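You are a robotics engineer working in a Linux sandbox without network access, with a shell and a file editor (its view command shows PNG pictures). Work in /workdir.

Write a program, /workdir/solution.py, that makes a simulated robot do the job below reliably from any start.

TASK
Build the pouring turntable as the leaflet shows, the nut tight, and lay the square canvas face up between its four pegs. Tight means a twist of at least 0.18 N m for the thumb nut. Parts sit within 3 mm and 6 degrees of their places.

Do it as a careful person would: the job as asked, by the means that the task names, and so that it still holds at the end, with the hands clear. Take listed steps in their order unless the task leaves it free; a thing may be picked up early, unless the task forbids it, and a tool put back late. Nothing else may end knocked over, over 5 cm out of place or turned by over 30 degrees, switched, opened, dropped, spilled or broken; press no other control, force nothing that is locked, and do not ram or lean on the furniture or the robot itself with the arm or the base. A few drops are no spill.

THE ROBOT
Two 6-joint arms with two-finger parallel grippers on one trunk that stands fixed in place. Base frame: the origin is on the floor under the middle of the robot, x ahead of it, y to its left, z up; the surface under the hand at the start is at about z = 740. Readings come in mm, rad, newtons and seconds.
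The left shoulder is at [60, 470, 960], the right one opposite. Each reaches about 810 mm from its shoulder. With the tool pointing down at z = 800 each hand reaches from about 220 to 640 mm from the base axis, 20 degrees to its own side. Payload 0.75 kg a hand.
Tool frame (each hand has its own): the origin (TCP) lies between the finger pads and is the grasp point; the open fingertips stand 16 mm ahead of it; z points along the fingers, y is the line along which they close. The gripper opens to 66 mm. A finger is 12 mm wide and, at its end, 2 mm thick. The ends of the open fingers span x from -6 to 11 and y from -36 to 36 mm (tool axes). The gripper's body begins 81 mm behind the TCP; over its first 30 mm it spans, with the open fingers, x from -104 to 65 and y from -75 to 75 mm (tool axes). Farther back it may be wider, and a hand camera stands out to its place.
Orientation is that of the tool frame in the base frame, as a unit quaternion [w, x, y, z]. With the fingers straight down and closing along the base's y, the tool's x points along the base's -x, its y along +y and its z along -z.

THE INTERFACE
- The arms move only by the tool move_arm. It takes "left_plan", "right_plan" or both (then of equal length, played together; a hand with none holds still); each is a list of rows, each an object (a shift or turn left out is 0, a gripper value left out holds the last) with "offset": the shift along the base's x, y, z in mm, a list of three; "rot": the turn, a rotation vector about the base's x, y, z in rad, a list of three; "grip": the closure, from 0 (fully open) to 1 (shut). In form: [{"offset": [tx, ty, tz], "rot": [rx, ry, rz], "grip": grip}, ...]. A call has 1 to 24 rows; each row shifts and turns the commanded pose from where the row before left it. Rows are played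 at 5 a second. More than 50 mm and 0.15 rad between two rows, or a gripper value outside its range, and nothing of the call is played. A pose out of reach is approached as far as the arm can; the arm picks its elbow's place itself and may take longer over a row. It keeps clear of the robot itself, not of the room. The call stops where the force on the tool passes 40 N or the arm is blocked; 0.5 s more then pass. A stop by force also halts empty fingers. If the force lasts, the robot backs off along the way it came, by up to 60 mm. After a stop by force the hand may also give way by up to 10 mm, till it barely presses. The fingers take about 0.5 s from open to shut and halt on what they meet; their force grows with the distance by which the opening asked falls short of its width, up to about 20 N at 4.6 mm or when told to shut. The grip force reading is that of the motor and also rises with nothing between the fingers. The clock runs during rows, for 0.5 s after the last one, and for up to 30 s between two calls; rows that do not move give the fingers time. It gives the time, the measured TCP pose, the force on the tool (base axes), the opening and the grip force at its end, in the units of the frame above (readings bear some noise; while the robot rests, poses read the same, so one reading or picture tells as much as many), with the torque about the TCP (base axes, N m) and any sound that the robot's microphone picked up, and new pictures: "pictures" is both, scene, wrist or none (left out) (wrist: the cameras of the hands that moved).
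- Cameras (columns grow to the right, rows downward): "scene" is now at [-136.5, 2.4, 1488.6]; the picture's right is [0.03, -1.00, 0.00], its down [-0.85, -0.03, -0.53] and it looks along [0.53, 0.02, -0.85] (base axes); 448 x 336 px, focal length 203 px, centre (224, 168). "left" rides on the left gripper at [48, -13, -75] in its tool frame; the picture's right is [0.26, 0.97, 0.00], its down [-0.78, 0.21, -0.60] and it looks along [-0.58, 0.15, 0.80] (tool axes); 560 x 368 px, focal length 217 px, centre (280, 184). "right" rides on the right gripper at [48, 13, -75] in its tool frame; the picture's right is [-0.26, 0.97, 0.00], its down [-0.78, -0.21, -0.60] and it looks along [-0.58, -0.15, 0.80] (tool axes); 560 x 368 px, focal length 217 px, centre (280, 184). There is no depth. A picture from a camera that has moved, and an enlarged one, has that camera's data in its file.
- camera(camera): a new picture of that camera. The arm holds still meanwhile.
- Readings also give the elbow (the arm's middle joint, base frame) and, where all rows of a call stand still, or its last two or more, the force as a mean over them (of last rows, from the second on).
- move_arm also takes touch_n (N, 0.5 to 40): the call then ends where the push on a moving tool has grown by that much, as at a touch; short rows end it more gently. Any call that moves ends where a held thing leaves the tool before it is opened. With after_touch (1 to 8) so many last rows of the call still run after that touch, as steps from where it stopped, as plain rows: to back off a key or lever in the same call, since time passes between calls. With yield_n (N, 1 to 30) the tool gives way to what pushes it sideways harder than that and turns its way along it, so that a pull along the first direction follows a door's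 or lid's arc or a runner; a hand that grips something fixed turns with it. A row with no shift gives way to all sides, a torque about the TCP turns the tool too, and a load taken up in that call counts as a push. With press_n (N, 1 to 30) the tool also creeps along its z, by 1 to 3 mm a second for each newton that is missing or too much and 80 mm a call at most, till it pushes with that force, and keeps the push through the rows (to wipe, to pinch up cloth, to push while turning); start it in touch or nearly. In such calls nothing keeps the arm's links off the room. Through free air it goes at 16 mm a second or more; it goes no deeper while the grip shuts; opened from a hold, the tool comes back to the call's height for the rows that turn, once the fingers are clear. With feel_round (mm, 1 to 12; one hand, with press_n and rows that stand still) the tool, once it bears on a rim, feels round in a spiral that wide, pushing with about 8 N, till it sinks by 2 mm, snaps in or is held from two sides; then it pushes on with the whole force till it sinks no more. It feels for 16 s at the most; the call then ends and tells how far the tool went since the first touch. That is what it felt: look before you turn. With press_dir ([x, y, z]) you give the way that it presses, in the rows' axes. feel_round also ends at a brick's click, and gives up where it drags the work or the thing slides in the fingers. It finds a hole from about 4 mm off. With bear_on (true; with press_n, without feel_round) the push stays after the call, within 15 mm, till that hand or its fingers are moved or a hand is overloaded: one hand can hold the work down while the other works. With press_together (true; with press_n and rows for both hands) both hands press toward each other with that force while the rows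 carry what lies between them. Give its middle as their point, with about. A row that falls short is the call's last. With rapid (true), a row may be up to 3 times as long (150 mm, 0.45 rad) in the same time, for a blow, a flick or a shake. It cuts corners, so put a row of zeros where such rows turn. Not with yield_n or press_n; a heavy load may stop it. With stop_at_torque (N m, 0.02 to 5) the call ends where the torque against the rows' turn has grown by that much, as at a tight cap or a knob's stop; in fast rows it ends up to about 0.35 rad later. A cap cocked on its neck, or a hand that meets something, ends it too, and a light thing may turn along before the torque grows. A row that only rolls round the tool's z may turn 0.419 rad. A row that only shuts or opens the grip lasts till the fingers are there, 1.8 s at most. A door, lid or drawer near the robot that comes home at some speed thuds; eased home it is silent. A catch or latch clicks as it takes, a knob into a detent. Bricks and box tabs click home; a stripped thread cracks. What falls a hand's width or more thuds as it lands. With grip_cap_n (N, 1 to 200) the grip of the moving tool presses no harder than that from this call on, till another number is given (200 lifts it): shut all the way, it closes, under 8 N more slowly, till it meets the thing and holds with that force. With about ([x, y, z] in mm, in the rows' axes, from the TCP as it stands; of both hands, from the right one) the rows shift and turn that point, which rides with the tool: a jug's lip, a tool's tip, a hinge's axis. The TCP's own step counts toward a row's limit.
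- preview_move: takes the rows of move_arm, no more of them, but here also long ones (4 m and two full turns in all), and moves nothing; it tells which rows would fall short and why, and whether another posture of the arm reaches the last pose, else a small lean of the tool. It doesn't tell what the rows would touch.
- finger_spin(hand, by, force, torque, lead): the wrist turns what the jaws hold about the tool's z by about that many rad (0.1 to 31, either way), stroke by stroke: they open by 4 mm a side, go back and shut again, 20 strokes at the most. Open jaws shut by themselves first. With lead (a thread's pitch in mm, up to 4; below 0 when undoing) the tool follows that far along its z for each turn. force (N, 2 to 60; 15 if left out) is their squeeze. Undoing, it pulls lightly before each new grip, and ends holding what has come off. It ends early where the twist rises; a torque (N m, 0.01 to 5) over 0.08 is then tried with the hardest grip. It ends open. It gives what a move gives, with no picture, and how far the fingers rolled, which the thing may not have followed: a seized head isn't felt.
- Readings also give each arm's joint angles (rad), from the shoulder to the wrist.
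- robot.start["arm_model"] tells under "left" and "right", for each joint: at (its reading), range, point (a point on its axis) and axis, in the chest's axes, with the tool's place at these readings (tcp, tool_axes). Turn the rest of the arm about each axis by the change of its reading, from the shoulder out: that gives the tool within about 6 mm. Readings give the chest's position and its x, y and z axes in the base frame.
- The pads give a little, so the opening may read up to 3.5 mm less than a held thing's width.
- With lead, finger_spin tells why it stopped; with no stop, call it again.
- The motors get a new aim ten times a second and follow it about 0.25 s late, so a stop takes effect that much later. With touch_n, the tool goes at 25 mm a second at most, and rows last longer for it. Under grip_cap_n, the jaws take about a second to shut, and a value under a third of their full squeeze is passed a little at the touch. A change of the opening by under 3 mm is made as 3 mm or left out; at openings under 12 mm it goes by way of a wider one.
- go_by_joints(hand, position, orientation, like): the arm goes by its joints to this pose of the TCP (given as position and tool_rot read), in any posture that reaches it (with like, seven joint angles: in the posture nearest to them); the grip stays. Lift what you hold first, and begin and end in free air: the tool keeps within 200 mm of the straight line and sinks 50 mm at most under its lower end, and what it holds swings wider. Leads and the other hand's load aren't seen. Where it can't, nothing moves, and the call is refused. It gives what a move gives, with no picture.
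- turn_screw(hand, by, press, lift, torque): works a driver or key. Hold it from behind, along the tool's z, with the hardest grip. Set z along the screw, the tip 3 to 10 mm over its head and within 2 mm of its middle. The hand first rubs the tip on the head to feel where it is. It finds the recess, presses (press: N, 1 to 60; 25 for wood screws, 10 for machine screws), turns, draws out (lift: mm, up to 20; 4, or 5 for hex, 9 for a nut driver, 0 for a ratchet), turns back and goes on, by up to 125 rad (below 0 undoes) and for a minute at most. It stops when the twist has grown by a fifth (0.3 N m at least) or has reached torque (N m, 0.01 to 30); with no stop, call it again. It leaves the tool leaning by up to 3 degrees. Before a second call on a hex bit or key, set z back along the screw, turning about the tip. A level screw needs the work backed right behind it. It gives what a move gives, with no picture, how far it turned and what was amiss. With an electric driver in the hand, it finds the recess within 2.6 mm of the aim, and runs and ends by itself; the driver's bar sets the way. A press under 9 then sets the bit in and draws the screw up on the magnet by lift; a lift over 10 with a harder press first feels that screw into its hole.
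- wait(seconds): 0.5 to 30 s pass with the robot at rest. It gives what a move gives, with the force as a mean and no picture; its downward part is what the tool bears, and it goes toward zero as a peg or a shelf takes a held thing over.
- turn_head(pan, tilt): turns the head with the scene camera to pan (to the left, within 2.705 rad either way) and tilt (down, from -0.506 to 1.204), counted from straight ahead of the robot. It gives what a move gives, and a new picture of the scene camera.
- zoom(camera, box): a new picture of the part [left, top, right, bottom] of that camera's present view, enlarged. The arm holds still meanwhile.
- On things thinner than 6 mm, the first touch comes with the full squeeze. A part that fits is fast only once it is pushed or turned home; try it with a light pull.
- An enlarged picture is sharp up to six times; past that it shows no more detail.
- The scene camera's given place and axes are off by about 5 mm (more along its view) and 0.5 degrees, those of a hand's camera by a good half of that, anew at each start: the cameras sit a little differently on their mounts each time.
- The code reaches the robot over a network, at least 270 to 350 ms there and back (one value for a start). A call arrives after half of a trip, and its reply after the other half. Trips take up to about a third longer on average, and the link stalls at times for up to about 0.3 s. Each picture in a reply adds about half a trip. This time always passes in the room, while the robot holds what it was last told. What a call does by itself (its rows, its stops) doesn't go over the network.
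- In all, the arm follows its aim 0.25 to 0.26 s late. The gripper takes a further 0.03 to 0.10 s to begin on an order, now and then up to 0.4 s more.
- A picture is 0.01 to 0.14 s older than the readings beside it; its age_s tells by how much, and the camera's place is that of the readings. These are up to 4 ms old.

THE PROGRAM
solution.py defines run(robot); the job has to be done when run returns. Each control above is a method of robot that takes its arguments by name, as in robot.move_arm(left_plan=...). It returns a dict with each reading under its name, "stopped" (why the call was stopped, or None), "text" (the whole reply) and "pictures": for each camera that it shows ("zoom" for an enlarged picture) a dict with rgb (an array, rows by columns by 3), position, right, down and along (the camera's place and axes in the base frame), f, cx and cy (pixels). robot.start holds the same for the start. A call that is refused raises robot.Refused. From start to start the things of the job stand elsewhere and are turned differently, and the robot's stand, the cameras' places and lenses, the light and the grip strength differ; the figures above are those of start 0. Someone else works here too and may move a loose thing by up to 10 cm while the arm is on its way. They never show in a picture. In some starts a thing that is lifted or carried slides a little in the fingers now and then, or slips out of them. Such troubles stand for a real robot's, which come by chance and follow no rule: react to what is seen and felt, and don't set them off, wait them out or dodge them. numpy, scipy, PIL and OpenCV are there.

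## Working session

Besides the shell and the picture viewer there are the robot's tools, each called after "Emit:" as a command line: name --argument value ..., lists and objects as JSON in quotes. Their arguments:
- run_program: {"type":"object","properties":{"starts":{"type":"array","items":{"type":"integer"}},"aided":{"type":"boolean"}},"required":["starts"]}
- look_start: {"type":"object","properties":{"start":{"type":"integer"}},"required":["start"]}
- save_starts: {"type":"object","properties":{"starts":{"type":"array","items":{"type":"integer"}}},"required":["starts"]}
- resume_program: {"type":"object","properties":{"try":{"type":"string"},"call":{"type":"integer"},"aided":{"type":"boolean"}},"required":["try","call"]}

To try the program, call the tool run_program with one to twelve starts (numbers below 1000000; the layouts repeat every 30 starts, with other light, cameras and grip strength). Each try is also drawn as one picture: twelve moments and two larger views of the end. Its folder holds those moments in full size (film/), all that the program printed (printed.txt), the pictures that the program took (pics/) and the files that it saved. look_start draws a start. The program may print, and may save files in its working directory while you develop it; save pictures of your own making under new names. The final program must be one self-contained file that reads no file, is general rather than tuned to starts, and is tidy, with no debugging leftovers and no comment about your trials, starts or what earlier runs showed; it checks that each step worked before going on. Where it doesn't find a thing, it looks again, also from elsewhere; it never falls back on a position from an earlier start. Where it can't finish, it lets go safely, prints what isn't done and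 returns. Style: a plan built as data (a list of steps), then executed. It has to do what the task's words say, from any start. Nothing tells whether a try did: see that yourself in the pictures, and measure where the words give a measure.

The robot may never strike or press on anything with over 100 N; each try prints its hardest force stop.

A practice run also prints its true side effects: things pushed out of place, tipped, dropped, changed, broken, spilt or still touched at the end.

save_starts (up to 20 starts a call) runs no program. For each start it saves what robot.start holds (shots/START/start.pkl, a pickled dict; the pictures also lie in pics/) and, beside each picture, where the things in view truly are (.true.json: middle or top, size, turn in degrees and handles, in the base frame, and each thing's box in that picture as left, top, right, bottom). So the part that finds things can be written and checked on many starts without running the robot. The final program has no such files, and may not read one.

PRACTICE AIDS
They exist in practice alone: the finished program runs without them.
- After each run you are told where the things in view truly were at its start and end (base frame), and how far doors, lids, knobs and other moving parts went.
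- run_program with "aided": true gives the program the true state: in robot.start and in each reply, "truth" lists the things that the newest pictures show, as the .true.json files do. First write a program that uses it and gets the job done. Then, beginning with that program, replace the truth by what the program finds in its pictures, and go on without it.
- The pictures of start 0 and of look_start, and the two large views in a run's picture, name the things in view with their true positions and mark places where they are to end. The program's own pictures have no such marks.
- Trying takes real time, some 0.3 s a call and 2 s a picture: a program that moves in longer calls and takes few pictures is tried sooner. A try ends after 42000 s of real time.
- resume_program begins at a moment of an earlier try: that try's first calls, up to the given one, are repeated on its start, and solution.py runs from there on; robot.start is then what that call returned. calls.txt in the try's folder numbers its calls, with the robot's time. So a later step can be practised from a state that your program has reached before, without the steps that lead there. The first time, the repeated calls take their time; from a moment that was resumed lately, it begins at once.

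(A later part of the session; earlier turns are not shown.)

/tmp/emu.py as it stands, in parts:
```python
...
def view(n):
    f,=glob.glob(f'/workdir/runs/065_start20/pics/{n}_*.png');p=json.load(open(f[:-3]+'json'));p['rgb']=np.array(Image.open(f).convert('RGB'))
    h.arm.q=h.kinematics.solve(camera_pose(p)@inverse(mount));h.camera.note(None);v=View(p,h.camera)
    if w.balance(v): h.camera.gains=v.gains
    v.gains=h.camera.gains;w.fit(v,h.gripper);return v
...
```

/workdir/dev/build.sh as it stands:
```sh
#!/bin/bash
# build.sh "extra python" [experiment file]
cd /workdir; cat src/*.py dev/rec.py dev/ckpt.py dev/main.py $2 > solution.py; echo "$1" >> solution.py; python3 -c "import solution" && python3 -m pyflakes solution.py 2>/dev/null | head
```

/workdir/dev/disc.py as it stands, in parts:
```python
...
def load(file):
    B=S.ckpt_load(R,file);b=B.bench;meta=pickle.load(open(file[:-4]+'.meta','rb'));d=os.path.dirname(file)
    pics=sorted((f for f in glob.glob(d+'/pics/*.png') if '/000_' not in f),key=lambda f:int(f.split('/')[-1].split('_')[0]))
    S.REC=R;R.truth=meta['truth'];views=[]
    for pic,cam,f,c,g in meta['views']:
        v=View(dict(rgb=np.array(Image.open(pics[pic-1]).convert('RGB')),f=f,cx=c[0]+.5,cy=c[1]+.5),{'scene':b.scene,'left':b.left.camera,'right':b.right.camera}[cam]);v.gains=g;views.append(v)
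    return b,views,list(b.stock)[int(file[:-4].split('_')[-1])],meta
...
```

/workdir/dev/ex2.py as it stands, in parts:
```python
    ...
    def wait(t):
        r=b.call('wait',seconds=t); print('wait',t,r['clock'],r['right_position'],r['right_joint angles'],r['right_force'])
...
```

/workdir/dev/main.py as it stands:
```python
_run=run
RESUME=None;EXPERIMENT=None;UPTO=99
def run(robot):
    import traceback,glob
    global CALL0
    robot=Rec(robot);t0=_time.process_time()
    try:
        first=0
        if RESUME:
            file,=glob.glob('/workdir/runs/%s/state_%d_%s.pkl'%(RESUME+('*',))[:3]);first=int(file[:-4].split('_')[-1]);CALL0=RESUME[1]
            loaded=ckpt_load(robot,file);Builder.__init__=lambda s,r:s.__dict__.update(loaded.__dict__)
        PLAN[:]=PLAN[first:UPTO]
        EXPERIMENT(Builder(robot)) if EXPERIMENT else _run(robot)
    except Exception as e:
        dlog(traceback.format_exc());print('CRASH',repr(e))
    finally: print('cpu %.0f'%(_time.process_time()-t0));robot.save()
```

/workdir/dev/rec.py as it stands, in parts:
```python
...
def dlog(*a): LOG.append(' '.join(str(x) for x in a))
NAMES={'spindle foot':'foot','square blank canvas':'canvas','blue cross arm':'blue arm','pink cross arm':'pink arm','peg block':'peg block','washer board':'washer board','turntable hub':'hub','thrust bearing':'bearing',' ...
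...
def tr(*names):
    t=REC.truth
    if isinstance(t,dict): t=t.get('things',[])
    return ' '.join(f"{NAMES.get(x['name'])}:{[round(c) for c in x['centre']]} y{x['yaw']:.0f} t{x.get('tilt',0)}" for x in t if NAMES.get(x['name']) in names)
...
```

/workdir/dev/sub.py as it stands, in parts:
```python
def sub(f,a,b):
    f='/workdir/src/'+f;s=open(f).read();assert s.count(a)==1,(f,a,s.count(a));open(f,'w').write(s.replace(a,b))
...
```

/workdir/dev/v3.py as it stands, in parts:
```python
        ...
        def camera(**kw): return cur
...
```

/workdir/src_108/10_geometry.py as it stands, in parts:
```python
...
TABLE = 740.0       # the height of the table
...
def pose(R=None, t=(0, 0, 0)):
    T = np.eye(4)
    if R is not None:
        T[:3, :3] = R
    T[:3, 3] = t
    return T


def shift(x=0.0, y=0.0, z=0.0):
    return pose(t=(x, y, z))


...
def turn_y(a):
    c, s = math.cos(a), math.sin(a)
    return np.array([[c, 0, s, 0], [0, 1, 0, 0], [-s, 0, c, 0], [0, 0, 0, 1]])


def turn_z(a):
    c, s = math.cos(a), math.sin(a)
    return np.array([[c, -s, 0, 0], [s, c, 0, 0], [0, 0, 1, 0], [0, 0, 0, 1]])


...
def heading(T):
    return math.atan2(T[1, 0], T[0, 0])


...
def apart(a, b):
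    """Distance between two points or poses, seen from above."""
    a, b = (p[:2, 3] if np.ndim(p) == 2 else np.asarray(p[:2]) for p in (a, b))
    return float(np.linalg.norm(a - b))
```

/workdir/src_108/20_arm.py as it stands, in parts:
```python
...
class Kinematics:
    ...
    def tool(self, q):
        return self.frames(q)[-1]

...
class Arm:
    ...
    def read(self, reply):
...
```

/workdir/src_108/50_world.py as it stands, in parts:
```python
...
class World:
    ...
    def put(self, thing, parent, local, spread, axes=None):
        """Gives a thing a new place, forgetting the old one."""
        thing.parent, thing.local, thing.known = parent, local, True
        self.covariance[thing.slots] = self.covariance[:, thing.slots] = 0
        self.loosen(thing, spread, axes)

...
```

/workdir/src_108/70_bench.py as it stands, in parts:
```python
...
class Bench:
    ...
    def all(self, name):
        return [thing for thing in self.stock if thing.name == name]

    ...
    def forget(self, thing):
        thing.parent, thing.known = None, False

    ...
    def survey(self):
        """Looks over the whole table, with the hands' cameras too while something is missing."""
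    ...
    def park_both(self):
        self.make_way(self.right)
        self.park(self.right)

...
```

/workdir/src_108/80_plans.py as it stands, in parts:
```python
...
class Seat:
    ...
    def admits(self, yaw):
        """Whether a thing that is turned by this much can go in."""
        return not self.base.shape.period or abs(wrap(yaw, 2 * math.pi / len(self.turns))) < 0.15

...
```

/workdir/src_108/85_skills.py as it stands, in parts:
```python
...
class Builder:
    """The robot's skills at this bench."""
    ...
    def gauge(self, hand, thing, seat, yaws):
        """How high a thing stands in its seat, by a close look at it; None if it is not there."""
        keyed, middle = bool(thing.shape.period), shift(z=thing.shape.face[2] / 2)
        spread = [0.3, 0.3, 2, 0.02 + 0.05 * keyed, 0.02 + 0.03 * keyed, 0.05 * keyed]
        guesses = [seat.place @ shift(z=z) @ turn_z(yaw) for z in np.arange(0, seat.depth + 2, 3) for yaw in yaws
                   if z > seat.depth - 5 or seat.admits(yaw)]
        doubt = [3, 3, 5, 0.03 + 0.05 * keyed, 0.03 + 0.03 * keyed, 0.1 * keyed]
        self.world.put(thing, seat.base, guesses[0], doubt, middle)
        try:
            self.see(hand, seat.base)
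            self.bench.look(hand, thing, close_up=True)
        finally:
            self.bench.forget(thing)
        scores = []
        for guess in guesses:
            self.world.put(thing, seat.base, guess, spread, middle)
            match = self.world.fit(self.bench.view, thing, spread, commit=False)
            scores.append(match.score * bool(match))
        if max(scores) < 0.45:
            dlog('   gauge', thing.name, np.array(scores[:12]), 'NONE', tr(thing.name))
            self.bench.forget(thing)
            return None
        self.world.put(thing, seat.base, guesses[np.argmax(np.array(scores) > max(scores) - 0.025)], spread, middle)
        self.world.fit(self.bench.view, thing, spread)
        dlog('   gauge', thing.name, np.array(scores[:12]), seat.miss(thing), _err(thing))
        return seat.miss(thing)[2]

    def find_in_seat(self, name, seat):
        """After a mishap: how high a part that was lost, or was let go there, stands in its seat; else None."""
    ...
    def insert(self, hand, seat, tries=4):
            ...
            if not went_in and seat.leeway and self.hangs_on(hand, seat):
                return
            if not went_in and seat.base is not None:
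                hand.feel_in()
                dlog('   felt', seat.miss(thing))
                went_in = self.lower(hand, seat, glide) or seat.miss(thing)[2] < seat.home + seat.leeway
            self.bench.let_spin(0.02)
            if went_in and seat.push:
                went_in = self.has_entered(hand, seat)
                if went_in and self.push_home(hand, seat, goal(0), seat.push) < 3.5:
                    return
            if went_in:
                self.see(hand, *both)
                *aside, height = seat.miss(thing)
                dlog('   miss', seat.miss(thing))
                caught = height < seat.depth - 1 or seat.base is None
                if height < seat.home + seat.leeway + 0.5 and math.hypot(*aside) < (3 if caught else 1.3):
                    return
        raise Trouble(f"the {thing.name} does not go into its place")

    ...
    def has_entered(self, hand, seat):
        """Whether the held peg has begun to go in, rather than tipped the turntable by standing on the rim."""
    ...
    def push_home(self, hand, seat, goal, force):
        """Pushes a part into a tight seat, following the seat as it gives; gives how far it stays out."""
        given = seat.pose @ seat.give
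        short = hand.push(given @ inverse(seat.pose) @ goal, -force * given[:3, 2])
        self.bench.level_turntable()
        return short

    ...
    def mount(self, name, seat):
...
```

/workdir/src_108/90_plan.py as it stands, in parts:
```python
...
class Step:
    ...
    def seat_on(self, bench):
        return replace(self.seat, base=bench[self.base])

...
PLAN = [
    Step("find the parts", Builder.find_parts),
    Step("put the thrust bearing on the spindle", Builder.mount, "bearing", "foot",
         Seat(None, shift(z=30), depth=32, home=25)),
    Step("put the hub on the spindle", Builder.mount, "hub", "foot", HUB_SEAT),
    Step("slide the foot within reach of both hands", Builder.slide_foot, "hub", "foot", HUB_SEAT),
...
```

```bash
cd /workdir && cat src/50_world.py
```

```text
# ---------------------------------------------------------------- the estimate of the world

class Frame:
    """A pose, known up to a twist in its own axes, that rides on a parent frame."""

    def __init__(self, world, parent, local, spread):
        self.world, self.parent, self.local = world, parent, local
        self.slots = world.add(self, spread)

    @property
    def pose(self):
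        return self.local if self.parent is None else self.parent.pose @ self.local

    def jacobian(self):
        """How the frame moves, as a twist in the base frame, with each entry of the filter."""
        J = np.zeros((6, len(self.world.covariance))) if self.parent is None else self.parent.jacobian()
        J[:, self.slots] += adjoint(self.pose)
        return J

    def correct(self, change):
        self.local = self.local @ from_twist(change)


class Flange:
    """Where an arm truly ends: its base is shifted and its joints read off by fixed amounts."""

    def __init__(self, world, arm):
        self.world, self.arm, self.local = world, arm, np.zeros(9)
        self.slots = world.add(self, [5, 5, 5, 0.012, 0.015, 0.025, 0.045, 0.045, 0.05])
        self.key = self.known = None

    def state(self):
        key = (self.arm.q.tobytes(), self.local.tobytes())
        if key != self.key:
            q, base = self.arm.q + self.local[3:], self.local[:3]
            self.key = key
            self.known = pose(t=base) @ self.arm.kinematics.tool(q), self.arm.kinematics.jacobian(q, -base)
        return self.known

    @property
    def pose(self):
        return self.state()[0]

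    def jacobian(self):
        J = np.zeros((6, len(self.world.covariance)))
        J[:, self.slots] = np.c_[np.eye(6)[:, :3], self.state()[1]]
        return J

    def correct(self, change):
        self.local = self.local + change


class Thing(Frame):
    def __init__(self, world, name, shape, parent=None):
        super().__init__(world, parent, np.eye(4), np.zeros(6))
        self.name, self.shape, self.known = name, shape, parent is not None
        self.makes_way = parent is not None     # true of a gripper that is not busy

    @property
    def root(self):
        """The lowest of the things that this one is mounted on."""
        return self.parent.root if isinstance(self.parent, Thing) else self

    @property
    def is_rolled(self):
        """Whether this is a cross arm with one of its long edges up, or a ring on its rim."""
        _, across, up = np.abs(self.pose[2, :3])
        return bool(self.shape.on_edge and (across > 0.45 if self.shape.period else up < 0.35))


@dataclass
class Match:
    """How a thing's model fits a picture."""
    score: float = 0.0
    seen: float = 0.0       # the share of its edges that is in view
    surprise: float = 0.0   # how far it is from where it was expected, in standard deviations
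    good: bool = False
    pose: np.ndarray = None

    def __bool__(self):
        return bool(self.good)


def is_edgewise(view, thing):
    """Whether this is a ring that is seen so much from the side that its circles would fit any straight edge."""
    eye = apply(inverse(thing.pose), view.camera.pose[:3, 3]) - (0, 0, thing.shape.height)
    return thing.name in ("bearing", "washer", "nut") and not thing.is_rolled and abs(eye[2]) < 0.3 * np.linalg.norm(eye)


class World:
    """The Kalman filter over all frames."""

    def __init__(self):
        self.frames, self.things, self.covariance = [], [], np.zeros((0, 0))

    def add(self, frame, spread):
        old = len(self.covariance)
        self.covariance = np.pad(self.covariance, (0, len(spread)))
        self.covariance[old:, old:] = np.diag(np.square(spread))
        self.frames.append(frame)
        if isinstance(frame, Thing):
            self.things.append(frame)
        return slice(old, old + len(spread))

    def loosen(self, frame, spread, axes=None):
        """Adds doubt about a frame; axes is the pose, in that frame, in which spread is meant."""
        A = np.eye(len(spread)) if axes is None else adjoint(axes)
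        self.covariance[frame.slots, frame.slots] += A @ np.diag(np.square(spread)) @ A.T

    def put(self, thing, parent, local, spread, axes=None):
        """Gives a thing a new place, forgetting the old one."""
        thing.parent, thing.local, thing.known = parent, local, True
        self.covariance[thing.slots] = self.covariance[:, thing.slots] = 0
        self.loosen(thing, spread, axes)

    def hand_over(self, thing, parent):
        """Lets a thing ride on another frame from where it is."""
        T, J = thing.pose, thing.jacobian()
        F = np.eye(len(self.covariance))
        F[thing.slots] = adjoint(inverse(T)) @ (J if parent is None else J - parent.jacobian())
        self.covariance = F @ self.covariance @ F.T
        thing.parent, thing.local = parent, T if parent is None else inverse(parent.pose) @ T

    def pin(self, thing, axis, value, spread):
        """Takes in that one coordinate of a thing on its parent is known."""
        column = self.covariance[:, thing.slots.start + axis]
        gain = column / (column[thing.slots.start + axis] + spread ** 2)
        self.covariance = self.covariance - np.outer(gain, column)
        self.restore(self.snapshot(), gain * (value - thing.local[axis, 3]))

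    def fade(self, frame, spread, keep):
        """Lets a frame's estimate fade toward none, with that spread."""
        frame.local = from_twist(keep * to_twist(frame.local))
        self.covariance[frame.slots] *= keep
        self.covariance[:, frame.slots] *= keep
        self.loosen(frame, np.array(spread) * math.sqrt(1 - keep ** 2))

    def snapshot(self):
        return [frame.local for frame in self.frames]

    def restore(self, snapshot, change=None):
        for frame, local in zip(self.frames, snapshot):
            frame.local = local
            if change is not None:
                frame.correct(change[frame.slots])

    @staticmethod
    def relative(thing, other):
        """How the thing moves against another frame, in its own axes, with each entry of the filter."""
        return adjoint(inverse(thing.pose)) @ (thing.jacobian() - other.jacobian())

    def in_sight(self, view, points, skip=()):
        """Which points of the base frame are in the picture and not behind something."""
        camera = view.camera.pose
        visible = view.shows(apply(inverse(camera), points))
        for other in self.things:
            if other in skip or not other.known or not visible.any():
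                continue
            back = inverse(other.pose)
            near, eye = apply(back, points[visible]), apply(back, camera[:3, 3])
            rays = eye - near
            share = np.clip(-(near * rays).sum(1) / (rays * rays).sum(1), 0, 1)
            if np.linalg.norm(near + share[:, None] * rays, axis=1).min() > other.shape.radius + other.shape.height:
                continue
            grow = 1.0 if other.name == "gripper" else -0.12
            visible[visible] = ~np.any([solid.hides(near, rays, grow) for solid in other.shape.solids], 0)
        return visible

    def outline(self, view, thing):
        """Points and tangents of the thing's edges that should be seen, and their share of all."""
        shape, flip = thing.shape, np.eye(4)
        over = shift(z=shape.height) @ turn_x(math.pi)
        if thing.is_rolled:
            shape, flip = SHAPES[shape.on_edge], over if thing.name == "pink arm" else flip
        elif shape.reverse and apply(inverse(thing.pose), view.camera.pose[:3, 3])[2] < 0:
            shape, flip = SHAPES[shape.reverse], over
        eye = apply(inverse(thing.pose @ flip), view.camera.pose[:3, 3])
        density = view.focal / max(np.linalg.norm(eye), 30) / 4
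        counts = [int(np.clip(edge.length * density, 4, 70)) for edge in shape.edges]
        samples = [edge.sample((np.arange(n) + 0.5) / n, eye) for edge, n in zip(shape.edges, counts)]
        points, tangents = (np.vstack(part) for part in zip(*samples))
        if thing.name == "gripper":
            facing = np.ones(len(points), bool)
        else:
            facing = ~np.any([solid.hides(points, eye - points, -0.12) for solid in shape.solids], 0)
        lengths = np.repeat([edge.length / n for edge, n in zip(shape.edges, counts)], counts)[facing]
        points, tangents = apply(flip, points[facing]), tangents[facing] @ flip[:3, :3].T
        visible = self.in_sight(view, apply(thing.pose, points), skip=[thing])
        return points[visible], tangents[visible], lengths[visible].sum() / (lengths.sum() + 1e-9)

    @staticmethod
    def linearise(view, M, points, tangents):
        """Pixels and normals of edge points, and how the pixels move with a twist of the thing."""
        at = apply(M, points)
        lens = np.zeros((len(at), 2, 3))
        lens[:, 0, 0] = lens[:, 1, 1] = 1
        lens[:, :, 2] = -at[:, :2] / at[:, 2:]
        lens = lens * (view.focal / at[:, 2])[:, None, None] @ M[:3, :3]
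        along = np.einsum("nij,nj->ni", lens, tangents)
        normals = np.c_[-along[:, 1], along[:, 0]] / (np.linalg.norm(along, axis=1)[:, None] + 1e-9)
        motion = np.concatenate([lens, np.cross(points[:, None], lens)], axis=2)
        return view.project(at), normals, motion, np.einsum("ni,nij->nj", normals, motion)

    @staticmethod
    def sweep(view, pixels, normals, motion, rows, doubt):
        """Searches the likely twists on a grid; gives the best and the grid's step in pixels."""
        values, vectors = np.linalg.eigh(doubt)
        root = vectors * np.sqrt(np.maximum(values, 0))
        _, spreads, ways = np.linalg.svd(rows @ root / math.sqrt(len(rows)), full_matrices=False)
        spreads, ways = spreads[:6], ways[:6]
        if spreads[0] < 1.5:
            return None, 0.0
        step = 1.5
        while np.prod(2 * np.floor(3.2 * spreads / step) + 1) > 6000:
            step *= 1.25
        ranges = [np.arange(-n, n + 1) * step / max(s, 1e-9)
                  for s, n in zip(spreads, np.floor(3.2 * spreads / step))]
        grid = np.stack(np.meshgrid(*ranges), -1).reshape(-1, len(ranges))
        grid = grid[np.linalg.norm(grid, axis=1) < 3.6]
        twists = grid @ ways @ root.T
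        some = np.linspace(0, len(pixels) - 1, min(len(pixels), 200)).astype(int)
        moved = pixels[some] + np.einsum("nij,kj->kni", motion[some], twists)
        support = view.edge_support(moved, normals[some], min(6, max(1, round(step * 0.6))))
        return twists[(support - 0.006 * (grid ** 2).sum(1)).argmax()], step

    def align(self, view, things):
        """Finds roughly how a camera stands, from all these things at once."""
        for _ in range(3):
            parts = []
            for thing in things:
                points, tangents, _ = self.outline(view, thing)
                if len(points) >= 8:
                    M, H = inverse(view.camera.pose) @ thing.pose, self.relative(thing, view.camera)
                    pixels, normals, motion, rows = self.linearise(view, M, points, tangents)
                    parts.append((pixels, normals, motion @ H, rows @ H))
            if len(parts) < 3:
                return
            pixels, normals, motion, rows = map(np.concatenate, zip(*parts))
            P = self.covariance
            if ((rows @ P) * rows).sum(1).mean() < 4 ** 2:
                return
            change, step = self.sweep(view, pixels, normals, motion, rows, P)
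            information = rows.T @ rows / len(rows) / (0.7 * step) ** 2
            self.restore(self.snapshot(), change)
            P = np.linalg.solve(np.eye(len(P)) + P @ information, P)
            self.covariance = (P + P.T) / 2

    def fit(self, view, thing, search=None, commit=True):
        """Fits the thing's edges to a picture and, if they fit, learns from it.

        search is the spread of the search in the thing's axes, if not that of the filter.
        """
        points, tangents, seen = self.outline(view, thing)
        if len(points) < 12 or (thing.parent is None and seen < (0.08 if search is None else 0.15)):
            return Match()
        eye = apply(inverse(thing.pose), view.camera.pose[:3, 3])
        pixel = np.linalg.norm(eye) / view.focal
        size = min(thing.shape.radius, 40)
        slack = np.diag([0.05 ** 2 + (0.15 * pixel) ** 2] * 3 + [(0.1 / size) ** 2 + (0.3 * pixel / size) ** 2] * 3)
        slack[:3, :3] += np.outer(eye, eye) * ((0.02 ** 2 + (0.15 * pixel) ** 2) / size ** 2)
        slack += np.diag(np.square(view.camera.SLACK))
        before, P = self.snapshot(), self.covariance
        change, own = np.zeros(len(P)), np.zeros(6)
        H = self.relative(thing, view.camera)
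        doubt = H @ P @ H.T + slack if search is None else np.diag(np.square(search))
        spreads, sweeps = [2.5, 1.8, 1.3, 1.0, 1.0], 3
        while spreads:
            M = inverse(view.camera.pose) @ thing.pose @ from_twist(own)
            pixels, normals, motion, rows = self.linearise(view, M, points, tangents)
            twist, step = self.sweep(view, pixels, normals, motion, rows, doubt) if sweeps else (None, 0)
            if twist is not None:
                information = rows.T @ rows / len(rows) / (0.4 * step) ** 2
                pull = information @ twist
                doubt = doubt @ np.linalg.inv(np.eye(6) + information / 4 @ doubt)
                sweeps -= 1
            else:
                sweeps, spread = 0, spreads.pop(0)
                distance, weight = view.nearest_edges(pixels, normals, spread)
                information = rows.T @ (rows * weight[:, None]) / spread ** 2
                pull = rows.T @ (weight * distance) / spread ** 2
            H = self.relative(thing, view.camera)
            prior = H @ P @ H.T + slack
            gain = np.linalg.inv(np.eye(6) + information @ prior)
            push = gain @ (pull + information @ (H @ change + own))
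            change, own = P @ H.T @ push, slack @ push
            self.restore(before, change)
            if sweeps or len(spreads) == 3:
                points, tangents, still_seen = self.outline(view, thing)
                seen = seen if search is None else min(seen, still_seen)
                if len(points) < 12:
                    self.restore(before)
                    return Match(seen=seen)
        match = Match(float(weight.mean()), seen, math.sqrt(max(push @ prior @ push, 0)), pose=thing.pose)
        any_colour = thing.shape.colour in METALS and (search is None or match.score > 0.72)
        match.good = (match.score > 0.33 and match.surprise < 6 and (search is None or not is_edgewise(view, thing))
                      and (any_colour or self.has_colour(view, thing, search is not None))
                      and not (thing.name in ARMS and thing.root is thing and self.has_slid(view, thing)))
        if match.good and commit:
            P = P - P @ H.T @ gain @ information @ H @ P
            self.covariance = (P + P.T) / 2
        else:
            self.restore(before)
        return match

    def has_colour(self, view, thing, sought):
        """Whether a thing shows its colour. One that is merely followed passes if its face is out of sight."""
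        shape = thing.shape
        if not shape.colour or thing.name == "leaflet":
            return True
        x, y = np.mgrid[-1:1:11j, -1:1:11j].reshape(2, -1) * np.array(shape.face[:2])[:, None]
        on_face = shape.covers(x, y, -1.5) & (np.hypot(x, y) > shape.inner + 1)
        points = apply(thing.pose, np.c_[x, y, 0 * x + (shape.middle if thing.is_rolled else shape.face[2])][on_face])
        seen = self.in_sight(view, points, [thing] * thing.is_rolled)
        if sought and seen.sum() < 6:
            seen = self.in_sight(view, points, [thing])
        if seen.sum() < 6:
            return not sought
        colour = "metal" if thing.is_rolled and shape.colour in METALS else shape.colour
        return shows_colour(view.colours(points[seen]), colour, False).mean() > 0.4

    def has_slid(self, view, arm):
        """Whether the fit of a cross arm has slid along it, so that the colour stays the same across one of its ends."""
        eye = apply(inverse(arm.pose), view.camera.pose[:3, 3])
        across = np.array([(0, y, math.copysign(7, eye[2] - 7)) for y in (-9, 0, 9)])       # on the face toward the eye
        if arm.is_rolled and abs(eye[1]) > abs(eye[2] - 7):
            across = np.array([(0, math.copysign(15, eye[1]), z) for z in (-4, 0, 4)])
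        for end in (-100, 100):
            inside = apply(arm.pose, across + (0.94 * end, 0, 7))
            beyond = apply(arm.pose, (across if eye[0] / end < 1.1 else -across[::-1]) + (1.1 * end, 0, 7))
            a, b = (view.project(apply(inverse(view.camera.pose), points)) for points in (inside, beyond))
            plain = self.in_sight(view, inside, [arm]) & self.in_sight(view, beyond, [arm])
            plain &= np.linalg.norm(a - b, axis=1) > 5
            if plain.sum() >= 2:
                change = np.log((view.colours(inside[plain]) + 2) / (view.colours(beyond[plain]) + 2))
                if np.linalg.norm(change, axis=1).max() < 0.3:
                    dlog('   slid', arm.name, end, np.linalg.norm(change, axis=1), _err(arm))
                    return True
        return False

    def notch_evidence(self, view, arm, T):
        """How much better the middle of a cross arm at this pose fits a notch than a plain face."""
        face = T if tilt(T) < math.pi / 2 else T @ shift(z=14) @ turn_x(math.pi)
        edges = [Line((-13, y, 0), (13, y, 0)) for y in (-15, 15)] + [Circle(4.5, 0)]
        points, tangents = map(np.vstack, zip(*(edge.sample(np.arange(12) / 12, None) for edge in edges)))
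        supports = []
        for level in (face @ shift(z=6.7), face @ shift(z=14)):
            pixels, normals, *_ = self.linearise(view, inverse(view.camera.pose) @ level, points, tangents)
            supports.append(view.nearest_edges(pixels, normals, 1.2)[1])
        return np.mean((supports[0] - supports[1]) * self.in_sight(view, apply(face @ shift(z=10), points), [arm]))

    def balance(self, view):
        """Sets a picture's colour gains by the bare table; False if too little of it is seen."""
        camera = view.camera.pose
        pixels = np.mgrid[0.05:0.95:24j, 0.05:0.95:16j].reshape(2, -1).T * view.size
        rays = np.c_[(pixels - view.centre) / view.focal, np.ones(len(pixels))] @ camera[:3, :3].T
        rays = rays[rays[:, 2] < -0.1]
        points = camera[:3, 3] + rays * ((TABLE + 0.5 - camera[2, 3]) / rays[:, 2:])
        points = points[(np.abs(points[:, 0] - 410) < 210) & (np.abs(points[:, 1]) < 480)]
        points = points[self.in_sight(view, points)]
        if len(points) < 30:
            return False
        view.gains = np.ones(3)
        view.gains = np.array([140, 95, 65]) / np.maximum(np.median(view.colours(points), 0), 5)
        return True

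    def candidates(self, view, thing, level, support, on_edge=False):
        """Places at which a thing that stands on that level might be, by its colour, best first."""
        shape = SHAPES[thing.shape.on_edge] if on_edge else thing.shape
        cell = 1.5 if shape.radius < 30 else 3.0
        x, y = np.mgrid[150:798:cell, -552:552:cell]
        points = np.stack([x, y, np.full(x.shape, level + shape.face[2] + 0.5)], -1)
        eye, stride = view.camera.pose[:3, 3], round(6 / cell)
        some = points[stride // 2::stride, stride // 2::stride]
        rays = some.reshape(-1, 3) - eye
        ground = [other for other in self.things if other.shape.colour == "wood"
                  or support and other.root is support.root and other.shape.colour != shape.colour]
        valid = self.in_sight(view, eye + rays * (TABLE - eye[2]) / rays[:, 2:], skip=ground + [thing])
        valid &= view.focal > 0.42 * np.linalg.norm(rays, axis=1)
        valid = np.kron(valid.reshape(some.shape[:2]), np.ones((stride, stride), bool)).ravel()
        points = points.reshape(-1, 3)
        valid[valid] = view.shows(apply(inverse(view.camera.pose), points[valid]))
        if valid.sum() < 50:
            return []
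        hit = np.zeros(x.size, np.float32)
        hit[valid] = shows_colour(view.colours(points[valid]), shape.colour, True)
        if hit.sum() * cell ** 2 < 0.5 * shape.face[0] * shape.face[1]:
            return []
        hit, valid = hit.reshape(x.shape), valid.reshape(x.shape).astype(np.float32)
        rim = min(20, 0.3 * shape.radius + 3)
        half = int((shape.radius + 2 * rim) / cell)
        u, v = np.mgrid[-half:half + 1, -half:half + 1] * cell
        best, yaws = np.full(x.shape, -1.0), np.zeros(x.shape)
        angles = np.arange(0, shape.period, 8 / shape.radius) if shape.period else [0.0]
        for yaw in np.arange(-0.5, 0.5, 0.03) if thing.name == "leaflet" else angles:
            a, b = u * math.cos(yaw) + v * math.sin(yaw), v * math.cos(yaw) - u * math.sin(yaw)
            inside = shape.covers(a, b) & (np.hypot(a, b) >= shape.inner)
            around = shape.covers(a, b, rim + 2) & ~shape.covers(a, b, 2)
            if thing.name == "leaflet":
                inside, around = inside & (a > 0), (inside & (a < -3)) | (around & (a > 0) & (a < shape.face[0]))
            (sum_in, seen_in), (sum_out, seen_out) = (
                [cv2.filter2D(image, -1, (mask / mask.sum()).astype(np.float32), borderType=cv2.BORDER_CONSTANT)
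                 for image in (hit, valid)] for mask in (inside, around))
            score = sum_in / (seen_in + 0.03) - 0.8 * sum_out / (seen_out + 0.03)
            score = np.where(seen_in > 0.45, score, -1)
            yaws[score > best] = yaw
            best = np.maximum(best, score)
        found = []
        while len(found) < 4 and best.max() > 0.3:
            at = np.unravel_index(best.argmax(), best.shape)
            found.append(shift(x[at], y[at], level) @ turn_z(yaws[at]))
            best[np.hypot(x - x[at], y - y[at]) < shape.radius] = -1
        return found
```

```bash
cd /workdir && cat dev/ckpt.py; cat > dev/ex30.py <<'E'

# ---- practice only: sets the world up from the truth, with the turntable built
def from_truth(builder):
    b,w=builder.bench,builder.world
    b.park_both()
    t=builder.robot.turn_head(pan=0,tilt=1.0)['truth']
    t=t.get('things',[]) if isinstance(t,dict) else t
    for x in t: dlog(x)
    T={NAMES.get(x['name']):x for x in t}
    at=lambda n,z:shift(*T[n]['centre'][:2],z)@turn_z(math.radians(T[n]['yaw']))
    w.put(b['foot'],None,at('foot',TABLE),[4,4,0.4,0.003,0.003,0])
    small=[0.2,0.2,0.15,0.004,0.004,0]
    w.put(b['bearing'],b['foot'],shift(z=30),small);w.put(b['hub'],b['foot'],shift(z=41),small)
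    yaw=math.radians(T['blue arm']['yaw'])-heading(b['foot'].pose)
    w.put(b['blue arm'],b['hub'],shift(z=28)@turn_z(yaw),small[:5]+[0.05])
    w.put(b['pink arm'],b['blue arm'],turn_z(math.pi/2),small[:5]+[0.02])
    w.put(b['washer'],b['hub'],shift(z=42),small);w.put(b['nut'],b['hub'],shift(z=44),small)
    b.missing=lambda:[]
    b.survey()
    del b.missing
def look_again(builder):
    from_truth(builder);b=builder.bench
    for step in ALL[9:11]:
        seat=step.seat_on(b);dlog('== seat',seat.pose[:3,3])
        if seat.pose[1,3]<b['foot'].pose[1,3]: continue
        for k in range(3):
            for peg in b.all('peg'):
                if peg.known and apart(peg.pose,seat.pose)<30: b.forget(peg)
            dlog('height',builder.find_in_seat('peg',seat),tr('peg','blue arm'))
            hand=b.left if b.view.camera is b.left.camera else b.right
            hand.mishaps.append(hand.tool.pose)
ALL=list(PLAN)
E
bash dev/build.sh "OVERLAY=True;EXPERIMENT=look_again" dev/ex30.py
```

```text
# ---- checkpoints
def _ckpt_classes(): return {v:k for k,v in globals().items() if isinstance(v,type) and v.__module__==Builder.__module__}
def ckpt_save(builder,file):
    classes=_ckpt_classes();shapes={id(v):k for k,v in SHAPES.items()}
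    class P(_pickle.Pickler):
        def persistent_id(s,o):
            if o is builder.robot: return ('robot','')
            if isinstance(o,type) and o in classes: return ('cls',classes[o])
            if id(o) in shapes: return ('shape',shapes[id(o)])
            if isinstance(o,np.ndarray) and o.size>300000: return ('none','')
            if isinstance(o,View) and o is getattr(builder.bench,'view',None): return ('none','')
    with open(file,'wb') as f: P(f).dump(builder)
def ckpt_load(robot,file):
    class U(_pickle.Unpickler):
        def persistent_load(s,p): return {'robot':lambda:robot,'cls':lambda:globals()[p[1]],'shape':lambda:SHAPES[p[1]],'none':lambda:None}[p[0]]()
    with open(file,'rb') as f: return U(f).load()
CKPT_DIR='.';CALL0=0
_carry_out=Step.carry_out
def carry_out(self,builder):
    ckpt_save(builder,f'{CKPT_DIR}/state_{CALL0+len(REC.log)-1}_{PLAN0.index(self)}.pkl');_carry_out(self,builder)
PLAN0=[type('I',(),{'s':s,'__eq__':lambda a,b:a.s is b})() for s in PLAN]
Step.carry_out=carry_out
_ckpt_load=ckpt_load
def ckpt_load(robot,file):
    B=_ckpt_load(robot,file);b=B.bench
    for k,v in dict(front=215,suspects=b.__dict__.get('handled') or set(t for t in b.stock if t.name in DOUBT),canvas_way=None,leads=[],decoys=[],doubted={t:True for t in b.stock if t.name in DOUBT}).items(): b.__dict__.setdefault(k,v)
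    for h in b.hands: h.__dict__.setdefault('mishaps',[])
    return B
DOUBT=()

# ---- dumps of the searches, for offline work
DUMP=()
_view_init=View.__init__
def _view_init2(s,picture,camera):
    _view_init(s,picture,camera);s.pic=REC.pics if 'REC' in globals() else 0
View.__init__=_view_init2
_discover3=Bench.discover
def discover3(self,views,thing,former=()):
    if thing.name in DUMP and self.calibrated and views:
        name=f'disc_{len(REC.log)-1:04d}_{list(self.stock).index(thing)}'
        B=Builder.__new__(Builder);B.robot,B.bench,B.world=self.robot,self,self.world
        ckpt_save(B,name+'.pkl')
        _pickle.dump(dict(views=[(v.pic,v.camera.name,v.focal,v.centre,v.gains) for v in views],former=list(former),truth=REC.truth),open(name+'.meta','wb'))
    _discover3(self,views,thing,former)
Bench.discover=discover3
```

Emit:
resume_program --try "108_start219" --call 564 --aided true

```text
start 219: the program ran to its end; ended at 871 s after 0 calls; force stops 0; side effects: none; picture: runs/110_start219/film.png
truly, at the start (base frame, mm): spindle foot middle [462.0, 21.0, 771.0], turned 62.0 degrees; thrust bearing middle [404.0, 161.0, 745.0], turned -53.0 degrees; turntable hub middle [309.0, 249.0, 765.0], turned 4.0 degrees; blue cross arm middle [313.0, -167.0, 747.0], turned -89.0 degrees; pink cross arm middle [259.0, -175.0, 747.0], turned -92.0 degrees; steel washer middle [542.0, -134.0, 757.0], turned -89.0 degrees; canvas peg middle [415.0, -133.0, 763.0], turned -95.0 degrees; canvas peg middle [410.0, -187.0, 763.0], turned -95.0 degrees; canvas peg middle [404.0, -242.0, 763.0], turned -95.0 degrees; canvas peg middle [458.0, -371.0, 759.0], turned -109.0 degrees; square blank canvas middle [463.0, 273.0, 788.0],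 turned -113.0 degrees; peg block middle [407.0, -215.0, 748.0], turned -95.0 degrees; washer board middle [542.0, -164.0, 748.0], turned -89.0 degrees
truly, at the end (base frame, mm): spindle foot middle [306.0, 27.0, 771.0], turned 60.0 degrees; thrust bearing middle [305.0, 27.0, 775.0], turned -176.0 degrees; turntable hub middle [306.0, 27.0, 806.0], turned 100.0 degrees; blue cross arm middle [306.0, 28.0, 816.0], turned 110.0 degrees; pink cross arm middle [306.0, 28.0, 816.0], turned 21.0 degrees; canvas peg middle [415.0, -133.0, 763.0], turned -95.0 degrees; canvas peg middle [410.0, -187.0, 763.0], turned -95.0 degrees; canvas peg middle [404.0, -242.0, 763.0], turned -95.0 degrees; canvas peg middle [278.0, 102.0, 837.0], turned 0.0 degrees; square blank canvas middle [463.0, 273.0, 788.0], turned -113.0 degrees; thumb nut middle [306.0, 27.0, 830.0], turned 53.0 degrees; peg block middle [407.0, -215.0, 748.0], turned -95.0 degrees; washer board middle [540.0, -163.0, 748.0], turned -88.0 degrees
CRASH KeyError('left')
cpu 0
```

Emit:
save_starts --starts '[215,219]'

```text
shots/215: start.pkl, pics/000_scene.true.json, pics/000_right.true.json, pics/000_left.true.json
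shots/219: start.pkl, pics/000_scene.true.json, pics/000_right.true.json, pics/000_left.true.json
```

```bash
cd /workdir && cat src/20_arm.py | head -150; grep -n "peg" src/30_shapes.py; grep -n "class Seat" -A45 src/80_plans.py; grep -n "def plan_press" -A25 src/80_plans.py
```

```text
# ---------------------------------------------------------------- arms

class Kinematics:
    """One arm as the robot's own model has it."""

    JOINTS = [0, 1, 3, 4, 5, 6]
    AXES = [2, 1, 1, 2, 1, 2]
    CRANK, UPPER, FOREARM, HAND = 59.55, 300.0, 299.9, 199.8

    def __init__(self, start, side):
        model = start["arm_model"][side]
        self.shoulder = np.array(model["point"][1]) + start["chest position"]
        self.signs = np.array([-1, 1, 1, -1, 1, -1]) if side == "left" else np.ones(6)
        self.low, self.high = np.array(model["range"])[self.JOINTS].T

    def frames(self, q):
        """The frame of each joint, and last that of the tool."""
        turret = pose(t=self.shoulder) @ turn_z(q[0])
        upper = turret @ turn_y(q[1])
        elbow = upper @ shift(self.CRANK, 0, self.UPPER) @ turn_y(q[2])
        forearm = elbow @ shift(z=self.FOREARM) @ turn_z(q[3])
        wrist = forearm @ turn_y(q[4])
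        flange = wrist @ turn_z(q[5])
        return [turret, upper, elbow, forearm, wrist, flange, flange @ shift(z=self.HAND)]

    def tool(self, q):
        return self.frames(q)[-1]

    def jacobian(self, q, origin=(0, 0, 0)):
        frames = np.array(self.frames(q)[:6])
        axes = frames[np.arange(6), :3, self.AXES]
        return np.vstack([np.cross(frames[:, :3, 3] - origin, axes).T, axes.T])

    def solve(self, T):
        """Joint angles for a tool pose, with the elbow up and the wrist not flipped; None if too far."""
        x, y, z = T[:3, 3] - self.HAND * T[:3, 2] - self.shoulder
        upper, crank = math.hypot(self.CRANK, self.UPPER), math.atan2(self.CRANK, self.UPPER)
        cosine = (x * x + y * y + z * z - upper ** 2 - self.FOREARM ** 2) / (2 * upper * self.FOREARM)
        if abs(cosine) > 1:
            return None
        bend = math.acos(cosine)
        q0, q2 = math.atan2(y, x), bend + crank
        q1 = (math.atan2(math.hypot(x, y), z) - crank
              - math.atan2(self.FOREARM * math.sin(bend), upper + self.FOREARM * cosine))
        M = (turn_z(q0) @ turn_y(q1 + q2)).T @ T
        return np.array([q0, q1, q2, math.atan2(M[1, 2], M[0, 2]), tilt(M), math.atan2(M[2, 1], -M[2, 0])])

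    def margin(self, q):
        """How far the joints stay from their ends, and the elbow and the wrist from being straight."""
        return min((q - self.low).min(), (self.high - q).min(), q[2] - 0.4, q[4] - 0.2)

    def refine(self, q, T):
        """The coarse joint readings, sharpened by the tool's pose."""
        weights = np.array([20, 20, 20, 1500, 1500, 1500.0])
        here = self.tool(q)
        J = self.jacobian(q, here[:3, 3]) * weights[:, None]
        return q + np.linalg.solve(J.T @ J + 1000.0 ** 2 * np.eye(6), J.T @ (step_between(here, T) * weights))


class Arm:
    """Drives one arm in its joints, allowing for how far each soft joint trails its command."""

    GIVE = np.array([6.3, 6.3, 6.3, 15, 15, 15]) * 1e-3                             # rad per N m
    BAND = np.array([[-3, -16, -7, 0, 0, 0], [3, 7, 4.5, 0, 0, 0]]) * 1e-3          # the lead that overcomes friction
    SAG, SAG_AT = 5.4, (0, 0, -126)     # the weight that the motors leave to the joints' springs, and where on the tool

    def __init__(self, robot, side):
        self.robot, self.side = robot, side
        self.kinematics = Kinematics(robot.start, side)
        self.read(robot.start)

    def read(self, reply):
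        get = lambda name: reply[f"{self.side}_{name}"]
        joints = np.array(get("joint angles"))[Kinematics.JOINTS] * self.kinematics.signs
        self.q = self.kinematics.refine(joints, pose(from_quaternion(get("tool_rot")), get("position")))
        self.gap = get("finger_gap")
        self.force, self.torque = np.array(get("force")), np.array(get("torque"))
        wrist = self.kinematics.frames(self.q)[4][:3, 3]
        self.lead = -self.GIVE * (self.kinematics.jacobian(self.q, wrist).T @ np.r_[self.force / 1000, self.torque])

    @property
    def twist(self):
        """The torque with which the last joint turns the tool clockwise, with that joint's friction."""
        return -self.torque @ self.kinematics.tool(self.q)[:3, 2]

    def lead_for(self, q, force, at):
        """The lead with which the arm pushes with this force at a point of the tool."""
        J = self.kinematics.jacobian(q, apply(self.kinematics.tool(q), at))
        return self.GIVE * (np.asarray(force) / 1000 @ J[:3])

    def command(self, q):
        """The pose to command for these joint angles."""
        return self.kinematics.tool(q + self.lead_for(q, (0, 0, self.SAG), self.SAG_AT))

    def rows(self, path, speed):
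        """Rows through the joint angles in path, each of speed mm at most."""
        rows = []
        for a, b in itertools.pairwise(path):
            count, excess = 0, max(np.abs(b - a).max() / 0.1, 1)
            while excess >= 1:
                count = math.ceil(max(count, 1) * excess)
                steps = np.array([step_between(*pair)
                                  for pair in itertools.pairwise(map(self.command, np.linspace(a, b, count + 1)))])
                excess = (np.linalg.norm(steps.reshape(-1, 2, 3), axis=2) / (speed, 0.12)).max() - 0.15
            rows += [{"offset": step[:3].tolist(), "rot": step[3:].tolist()} for step in steps]
        return rows

    def play(self, rows, **options):
        """Plays rows; gives the reason if they were stopped."""
        for first in range(0, len(rows), 24):
            reply = self.robot.move_arm(**{f"{self.side}_plan": rows[first:first + 24]}, **options)
            self.read(reply)
            if reply["stopped"]:
                return reply["stopped"]
        return None

    def drive(self, path, speed=35.0, **options):
        """Goes through the joint angles in path."""
        before, lead = self.q, np.clip(self.lead, *self.BAND)
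        aims = [before + self.lead]
        for q in path:
            lead = np.where(np.abs(q - before) > 0.0015, np.where(q < before, *self.BAND), lead)
            aims.append(q + lead)
            before = q
        return self.play(self.rows(aims, speed), **options)

    def relax(self):
        """Takes the commanded pose back till the arm pushes on nothing. A hard push reads less than it is."""
        for n in range(8):
            self.play(self.rows([self.q + 0.65 * self.lead, self.q], 15.0))
            if np.abs(self.lead[:3]).max() < (0.006 if n < 2 else 0.012):
                break

168:    "peg": Shape([Circle(14, 24), Circle(14, 12), Cylinder(14, 12, 24), Cylinder(6, 24, 34), Circle(6, 34),
176:    "peg block": slab(105, 20, 16, "wood"),
29:class Seat:
30-    """Where a thing goes, with heights over that place."""
31-    base: Thing | None
32-    place: np.ndarray
33-    depth: float = 0.0      # where it begins to go in
34-    home: float = 2.0       # from where it would slide home by itself
35-    drop: float = 0.5       # where it is let go
36-    leeway: float = 0.0     # how far above home it may be let go, well centred, if it gets no lower
37-    slack: float = 2.0      # from where it is pressed down again
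38-    turns: list = field(default_factory=lambda: ALL_ROUND)
39-    push: float = 0.0       # the force that a tight fit takes
40-    give: np.ndarray = field(default_factory=pose)      # how the seat gives way under that push
41-
42-    @property
43-    def pose(self):
44-        return self.place if self.base is None else self.base.pose @ self.place
45-
46-    def miss(self, thing):
47-        return apply(inverse(self.pose), thing.pose[:3, 3])
48-
49-    def admits(self, yaw):
50-        """Whether a thing that is turned by this much can go in."""
51-        return not self.base.shape.period or abs(wrap(yaw, 2 * math.pi / len(self.turns))) < 0.15
52-
53-    def twist(self, thing):
54-        """How far a thing is turned from the nearest of the turns in which it belongs here."""
55-        return abs(wrap(heading(inverse(self.pose) @ thing.pose), 2 * math.pi / len(self.turns)))
56-
57-
58-@dataclass
59-class Move:
60-    """A way to take a thing to its seat."""
61-    cost: float
62-    hand: Hand
63-    thing: Thing
64-    hold: np.ndarray        # the tool in the thing's frame
65-    way: np.ndarray = field(default_factory=lambda: UP)     # by which the hand comes and goes
66-
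67-
68-def hold_at(along, tips, lean):
69-    """The tool on a thing, with the lowest corner of the fingertips at the height tips."""
70-    return tool_pose((along, 0, tips + 4 * math.cos(lean) + 5 * abs(math.sin(lean))), 0, lean)
71-
72-
73-def holds(thing, leans, deeper=0.0):
74-    """The tool's poses on a thing, but for turns about its axis, each with what its lean costs."""
222:def plan_press(bench, thing, seat):
223-    """The hand that presses a part down in its seat, and its hold there."""
224-    room, plans = Room(bench.world), []
225-    for hand, lean in itertools.product(bench.hands, LEANS):
226-        hold = hold_at(0, thing.shape.face[2], lean)
227-        cost, turn = easiest(hand, room, hand.cloud(PRESS_GAP), seat.pose @ shift(z=seat.depth + 4), ALL_ROUND, hold)
228-        plans.append((cost + 4 * abs(lean), hand, turn @ hold))
229-    return min(plans, key=lambda plan: plan[0])[1:]
230-
231-
232-def edge_hold(aside, yaw, roll, pitch=0.0, lift=0.0):
233-    """The tool on the canvas, with a finger on each face, pointing in from one side."""
234-    return shift(68, aside, 8.5 + lift) @ turn_z(yaw) @ turn_y(-math.pi / 2 - pitch) @ turn_z(roll)
235-
236-
237-def plan_canvas_move(bench, seat):
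238-    """The way to take the canvas to its seat, and the tool's pose on it before the fingers shut.
239-
240-    The hand points downward at first, since its body would otherwise meet the table.
241-    """
242-    canvas, room = bench["canvas"], Room(bench.world)
243-    best, best_start = Move(math.inf, None, None, None), None
244-    for hand, aside, share, roll in itertools.product(bench.hands, (-58, -48, -38, 38, 48, 58), (1, 0.5, 0),
245-                                                      (-math.pi / 2, math.pi / 2)):
246-        yaw, cloud = share * math.atan2(aside, 68), hand.cloud(hand.OPEN)
247-        hold = edge_hold(aside, yaw, roll)
```

```bash
cd /workdir && python3 - <<'E'
exec(open('/workdir/dev/sub.py').read())
f='85_skills.py'
import os
print(open('/workdir/dev/sub.py').read())
E
```

```text
def sub(f,a,b):
    f='/workdir/src/'+f;s=open(f).read();assert s.count(a)==1,(f,a,s.count(a));open(f,'w').write(s.replace(a,b))
def between(f,a,b,new):
    f='/workdir/src/'+f;s=open(f).read();i=s.index(a);j=s.index(b,i) if b else len(s);open(f,'w').write(s[:i]+new+s[j:])
```

```bash
cd /workdir && python3 - <<'E'
exec(open('/workdir/dev/sub.py').read())
f='85_skills.py'
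sub(f,'''                went_in = self.has_entered(hand, seat)
                if went_in and self.push_home(hand, seat, goal(0), seat.push) < 3.5:
                    return
''','''                short = self.push_home(hand, seat, goal(0), seat.push) if self.has_entered(hand, seat) else seat.depth
                if short < 3.5:
                    return
                went_in = short < seat.home     # else it stands on the rim, however deep it looks
''')
sub(f,'''                   if z > seat.depth - 5 or seat.admits(yaw)]
''','''                   if z > seat.depth - 5 or seat.admits(yaw)]
        guesses += seat.leaning_places()
''')
sub(f,"np.array(scores[:12]), 'NONE'","np.array(scores[:30]), 'NONE'")
sub(f,"np.array(scores[:12]), seat.miss","np.array(scores[:30]), seat.miss")
sub('80_plans.py','''    def twist(self, thing):
''','''    def leaning_places(self):
        """How a part may lean in the mouth of a tight seat while it is only part way in."""
        mouth = self.place @ shift(z=self.depth)
        return [mouth @ turn_z(yaw) @ turn_y(0.16) @ shift(z=-sunk)
                for sunk in (6, 3.5) for yaw in np.arange(8) * math.pi / 4 if self.push]

    def twist(self, thing):
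''')
s=open('dev/ex30.py').read()
s+='''
_init=Builder.__init__
def init(self,robot):
    if 'arm_model' not in robot.start or len(robot.start.get('pictures') or {})<3:
        start=_pickle.load(open('/workdir/shots/%d/start.pkl'%SHOT,'rb'))
        pictures={c:robot.camera(camera=c)['pictures'][c] for c in ('scene','left','right')}
        robot.start={**start,**robot.wait(seconds=0.5),'pictures':pictures}
    _init(self,robot)
Builder.__init__=init
def look_and_mount(builder):
    look_again(builder);b=builder.bench
    for step in ALL[9:11]:
        seat=step.seat_on(b)
        if seat.pose[1,3]>b['foot'].pose[1,3]:
            dlog('== mount');builder.mount('peg',seat);dlog(tr('peg'))
'''
open('dev/ex30.py','w').write(s)
E
bash dev/build.sh "OVERLAY=True;EXPERIMENT=look_and_mount;SHOT=219" dev/ex30.py
```

```text
(no output)
```

Emit:
resume_program --try "108_start219" --call 564 --aided true

```text
start 219: the program ran to its end; ended at 992 s after 61 calls; force stops 0; side effects: none; picture: runs/112_start219/film.png
truly, at the start (base frame, mm): spindle foot middle [462.0, 21.0, 771.0], turned 62.0 degrees; thrust bearing middle [404.0, 161.0, 745.0], turned -53.0 degrees; turntable hub middle [309.0, 249.0, 765.0], turned 4.0 degrees; blue cross arm middle [313.0, -167.0, 747.0], turned -89.0 degrees; pink cross arm middle [259.0, -175.0, 747.0], turned -92.0 degrees; steel washer middle [542.0, -134.0, 757.0], turned -89.0 degrees; canvas peg middle [415.0, -133.0, 763.0], turned -95.0 degrees; canvas peg middle [410.0, -187.0, 763.0], turned -95.0 degrees; canvas peg middle [404.0, -242.0, 763.0], turned -95.0 degrees; canvas peg middle [458.0, -371.0, 759.0], turned -109.0 degrees; square blank canvas middle [463.0, 273.0, 788.0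], turned -113.0 degrees; peg block middle [407.0, -215.0, 748.0], turned -95.0 degrees; washer board middle [542.0, -164.0, 748.0], turned -89.0 degrees
truly, at the end (base frame, mm): spindle foot middle [306.0, 27.0, 771.0], turned 60.0 degrees; turntable hub middle [306.0, 27.0, 806.0], turned 98.0 degrees; blue cross arm middle [306.0, 27.0, 816.0], turned 108.0 degrees; pink cross arm middle [306.0, 27.0, 816.0], turned 19.0 degrees; canvas peg middle [415.0, -133.0, 763.0], turned -95.0 degrees; canvas peg middle [410.0, -187.0, 763.0], turned -95.0 degrees; canvas peg middle [404.0, -242.0, 763.0], turned -95.0 degrees; canvas peg middle [281.0, 105.0, 830.0], turned 1.0 degrees; square blank canvas middle [463.0, 273.0, 788.0], turned -113.0 degrees; thumb nut middle [305.0, 27.0, 830.0], turned 51.0 degrees; peg block middle [407.0, -215.0, 748.0], turned -95.0 degrees; washer board middle [540.0, -163.0, 748.0], turned -88.0 degrees
cpu 21
```

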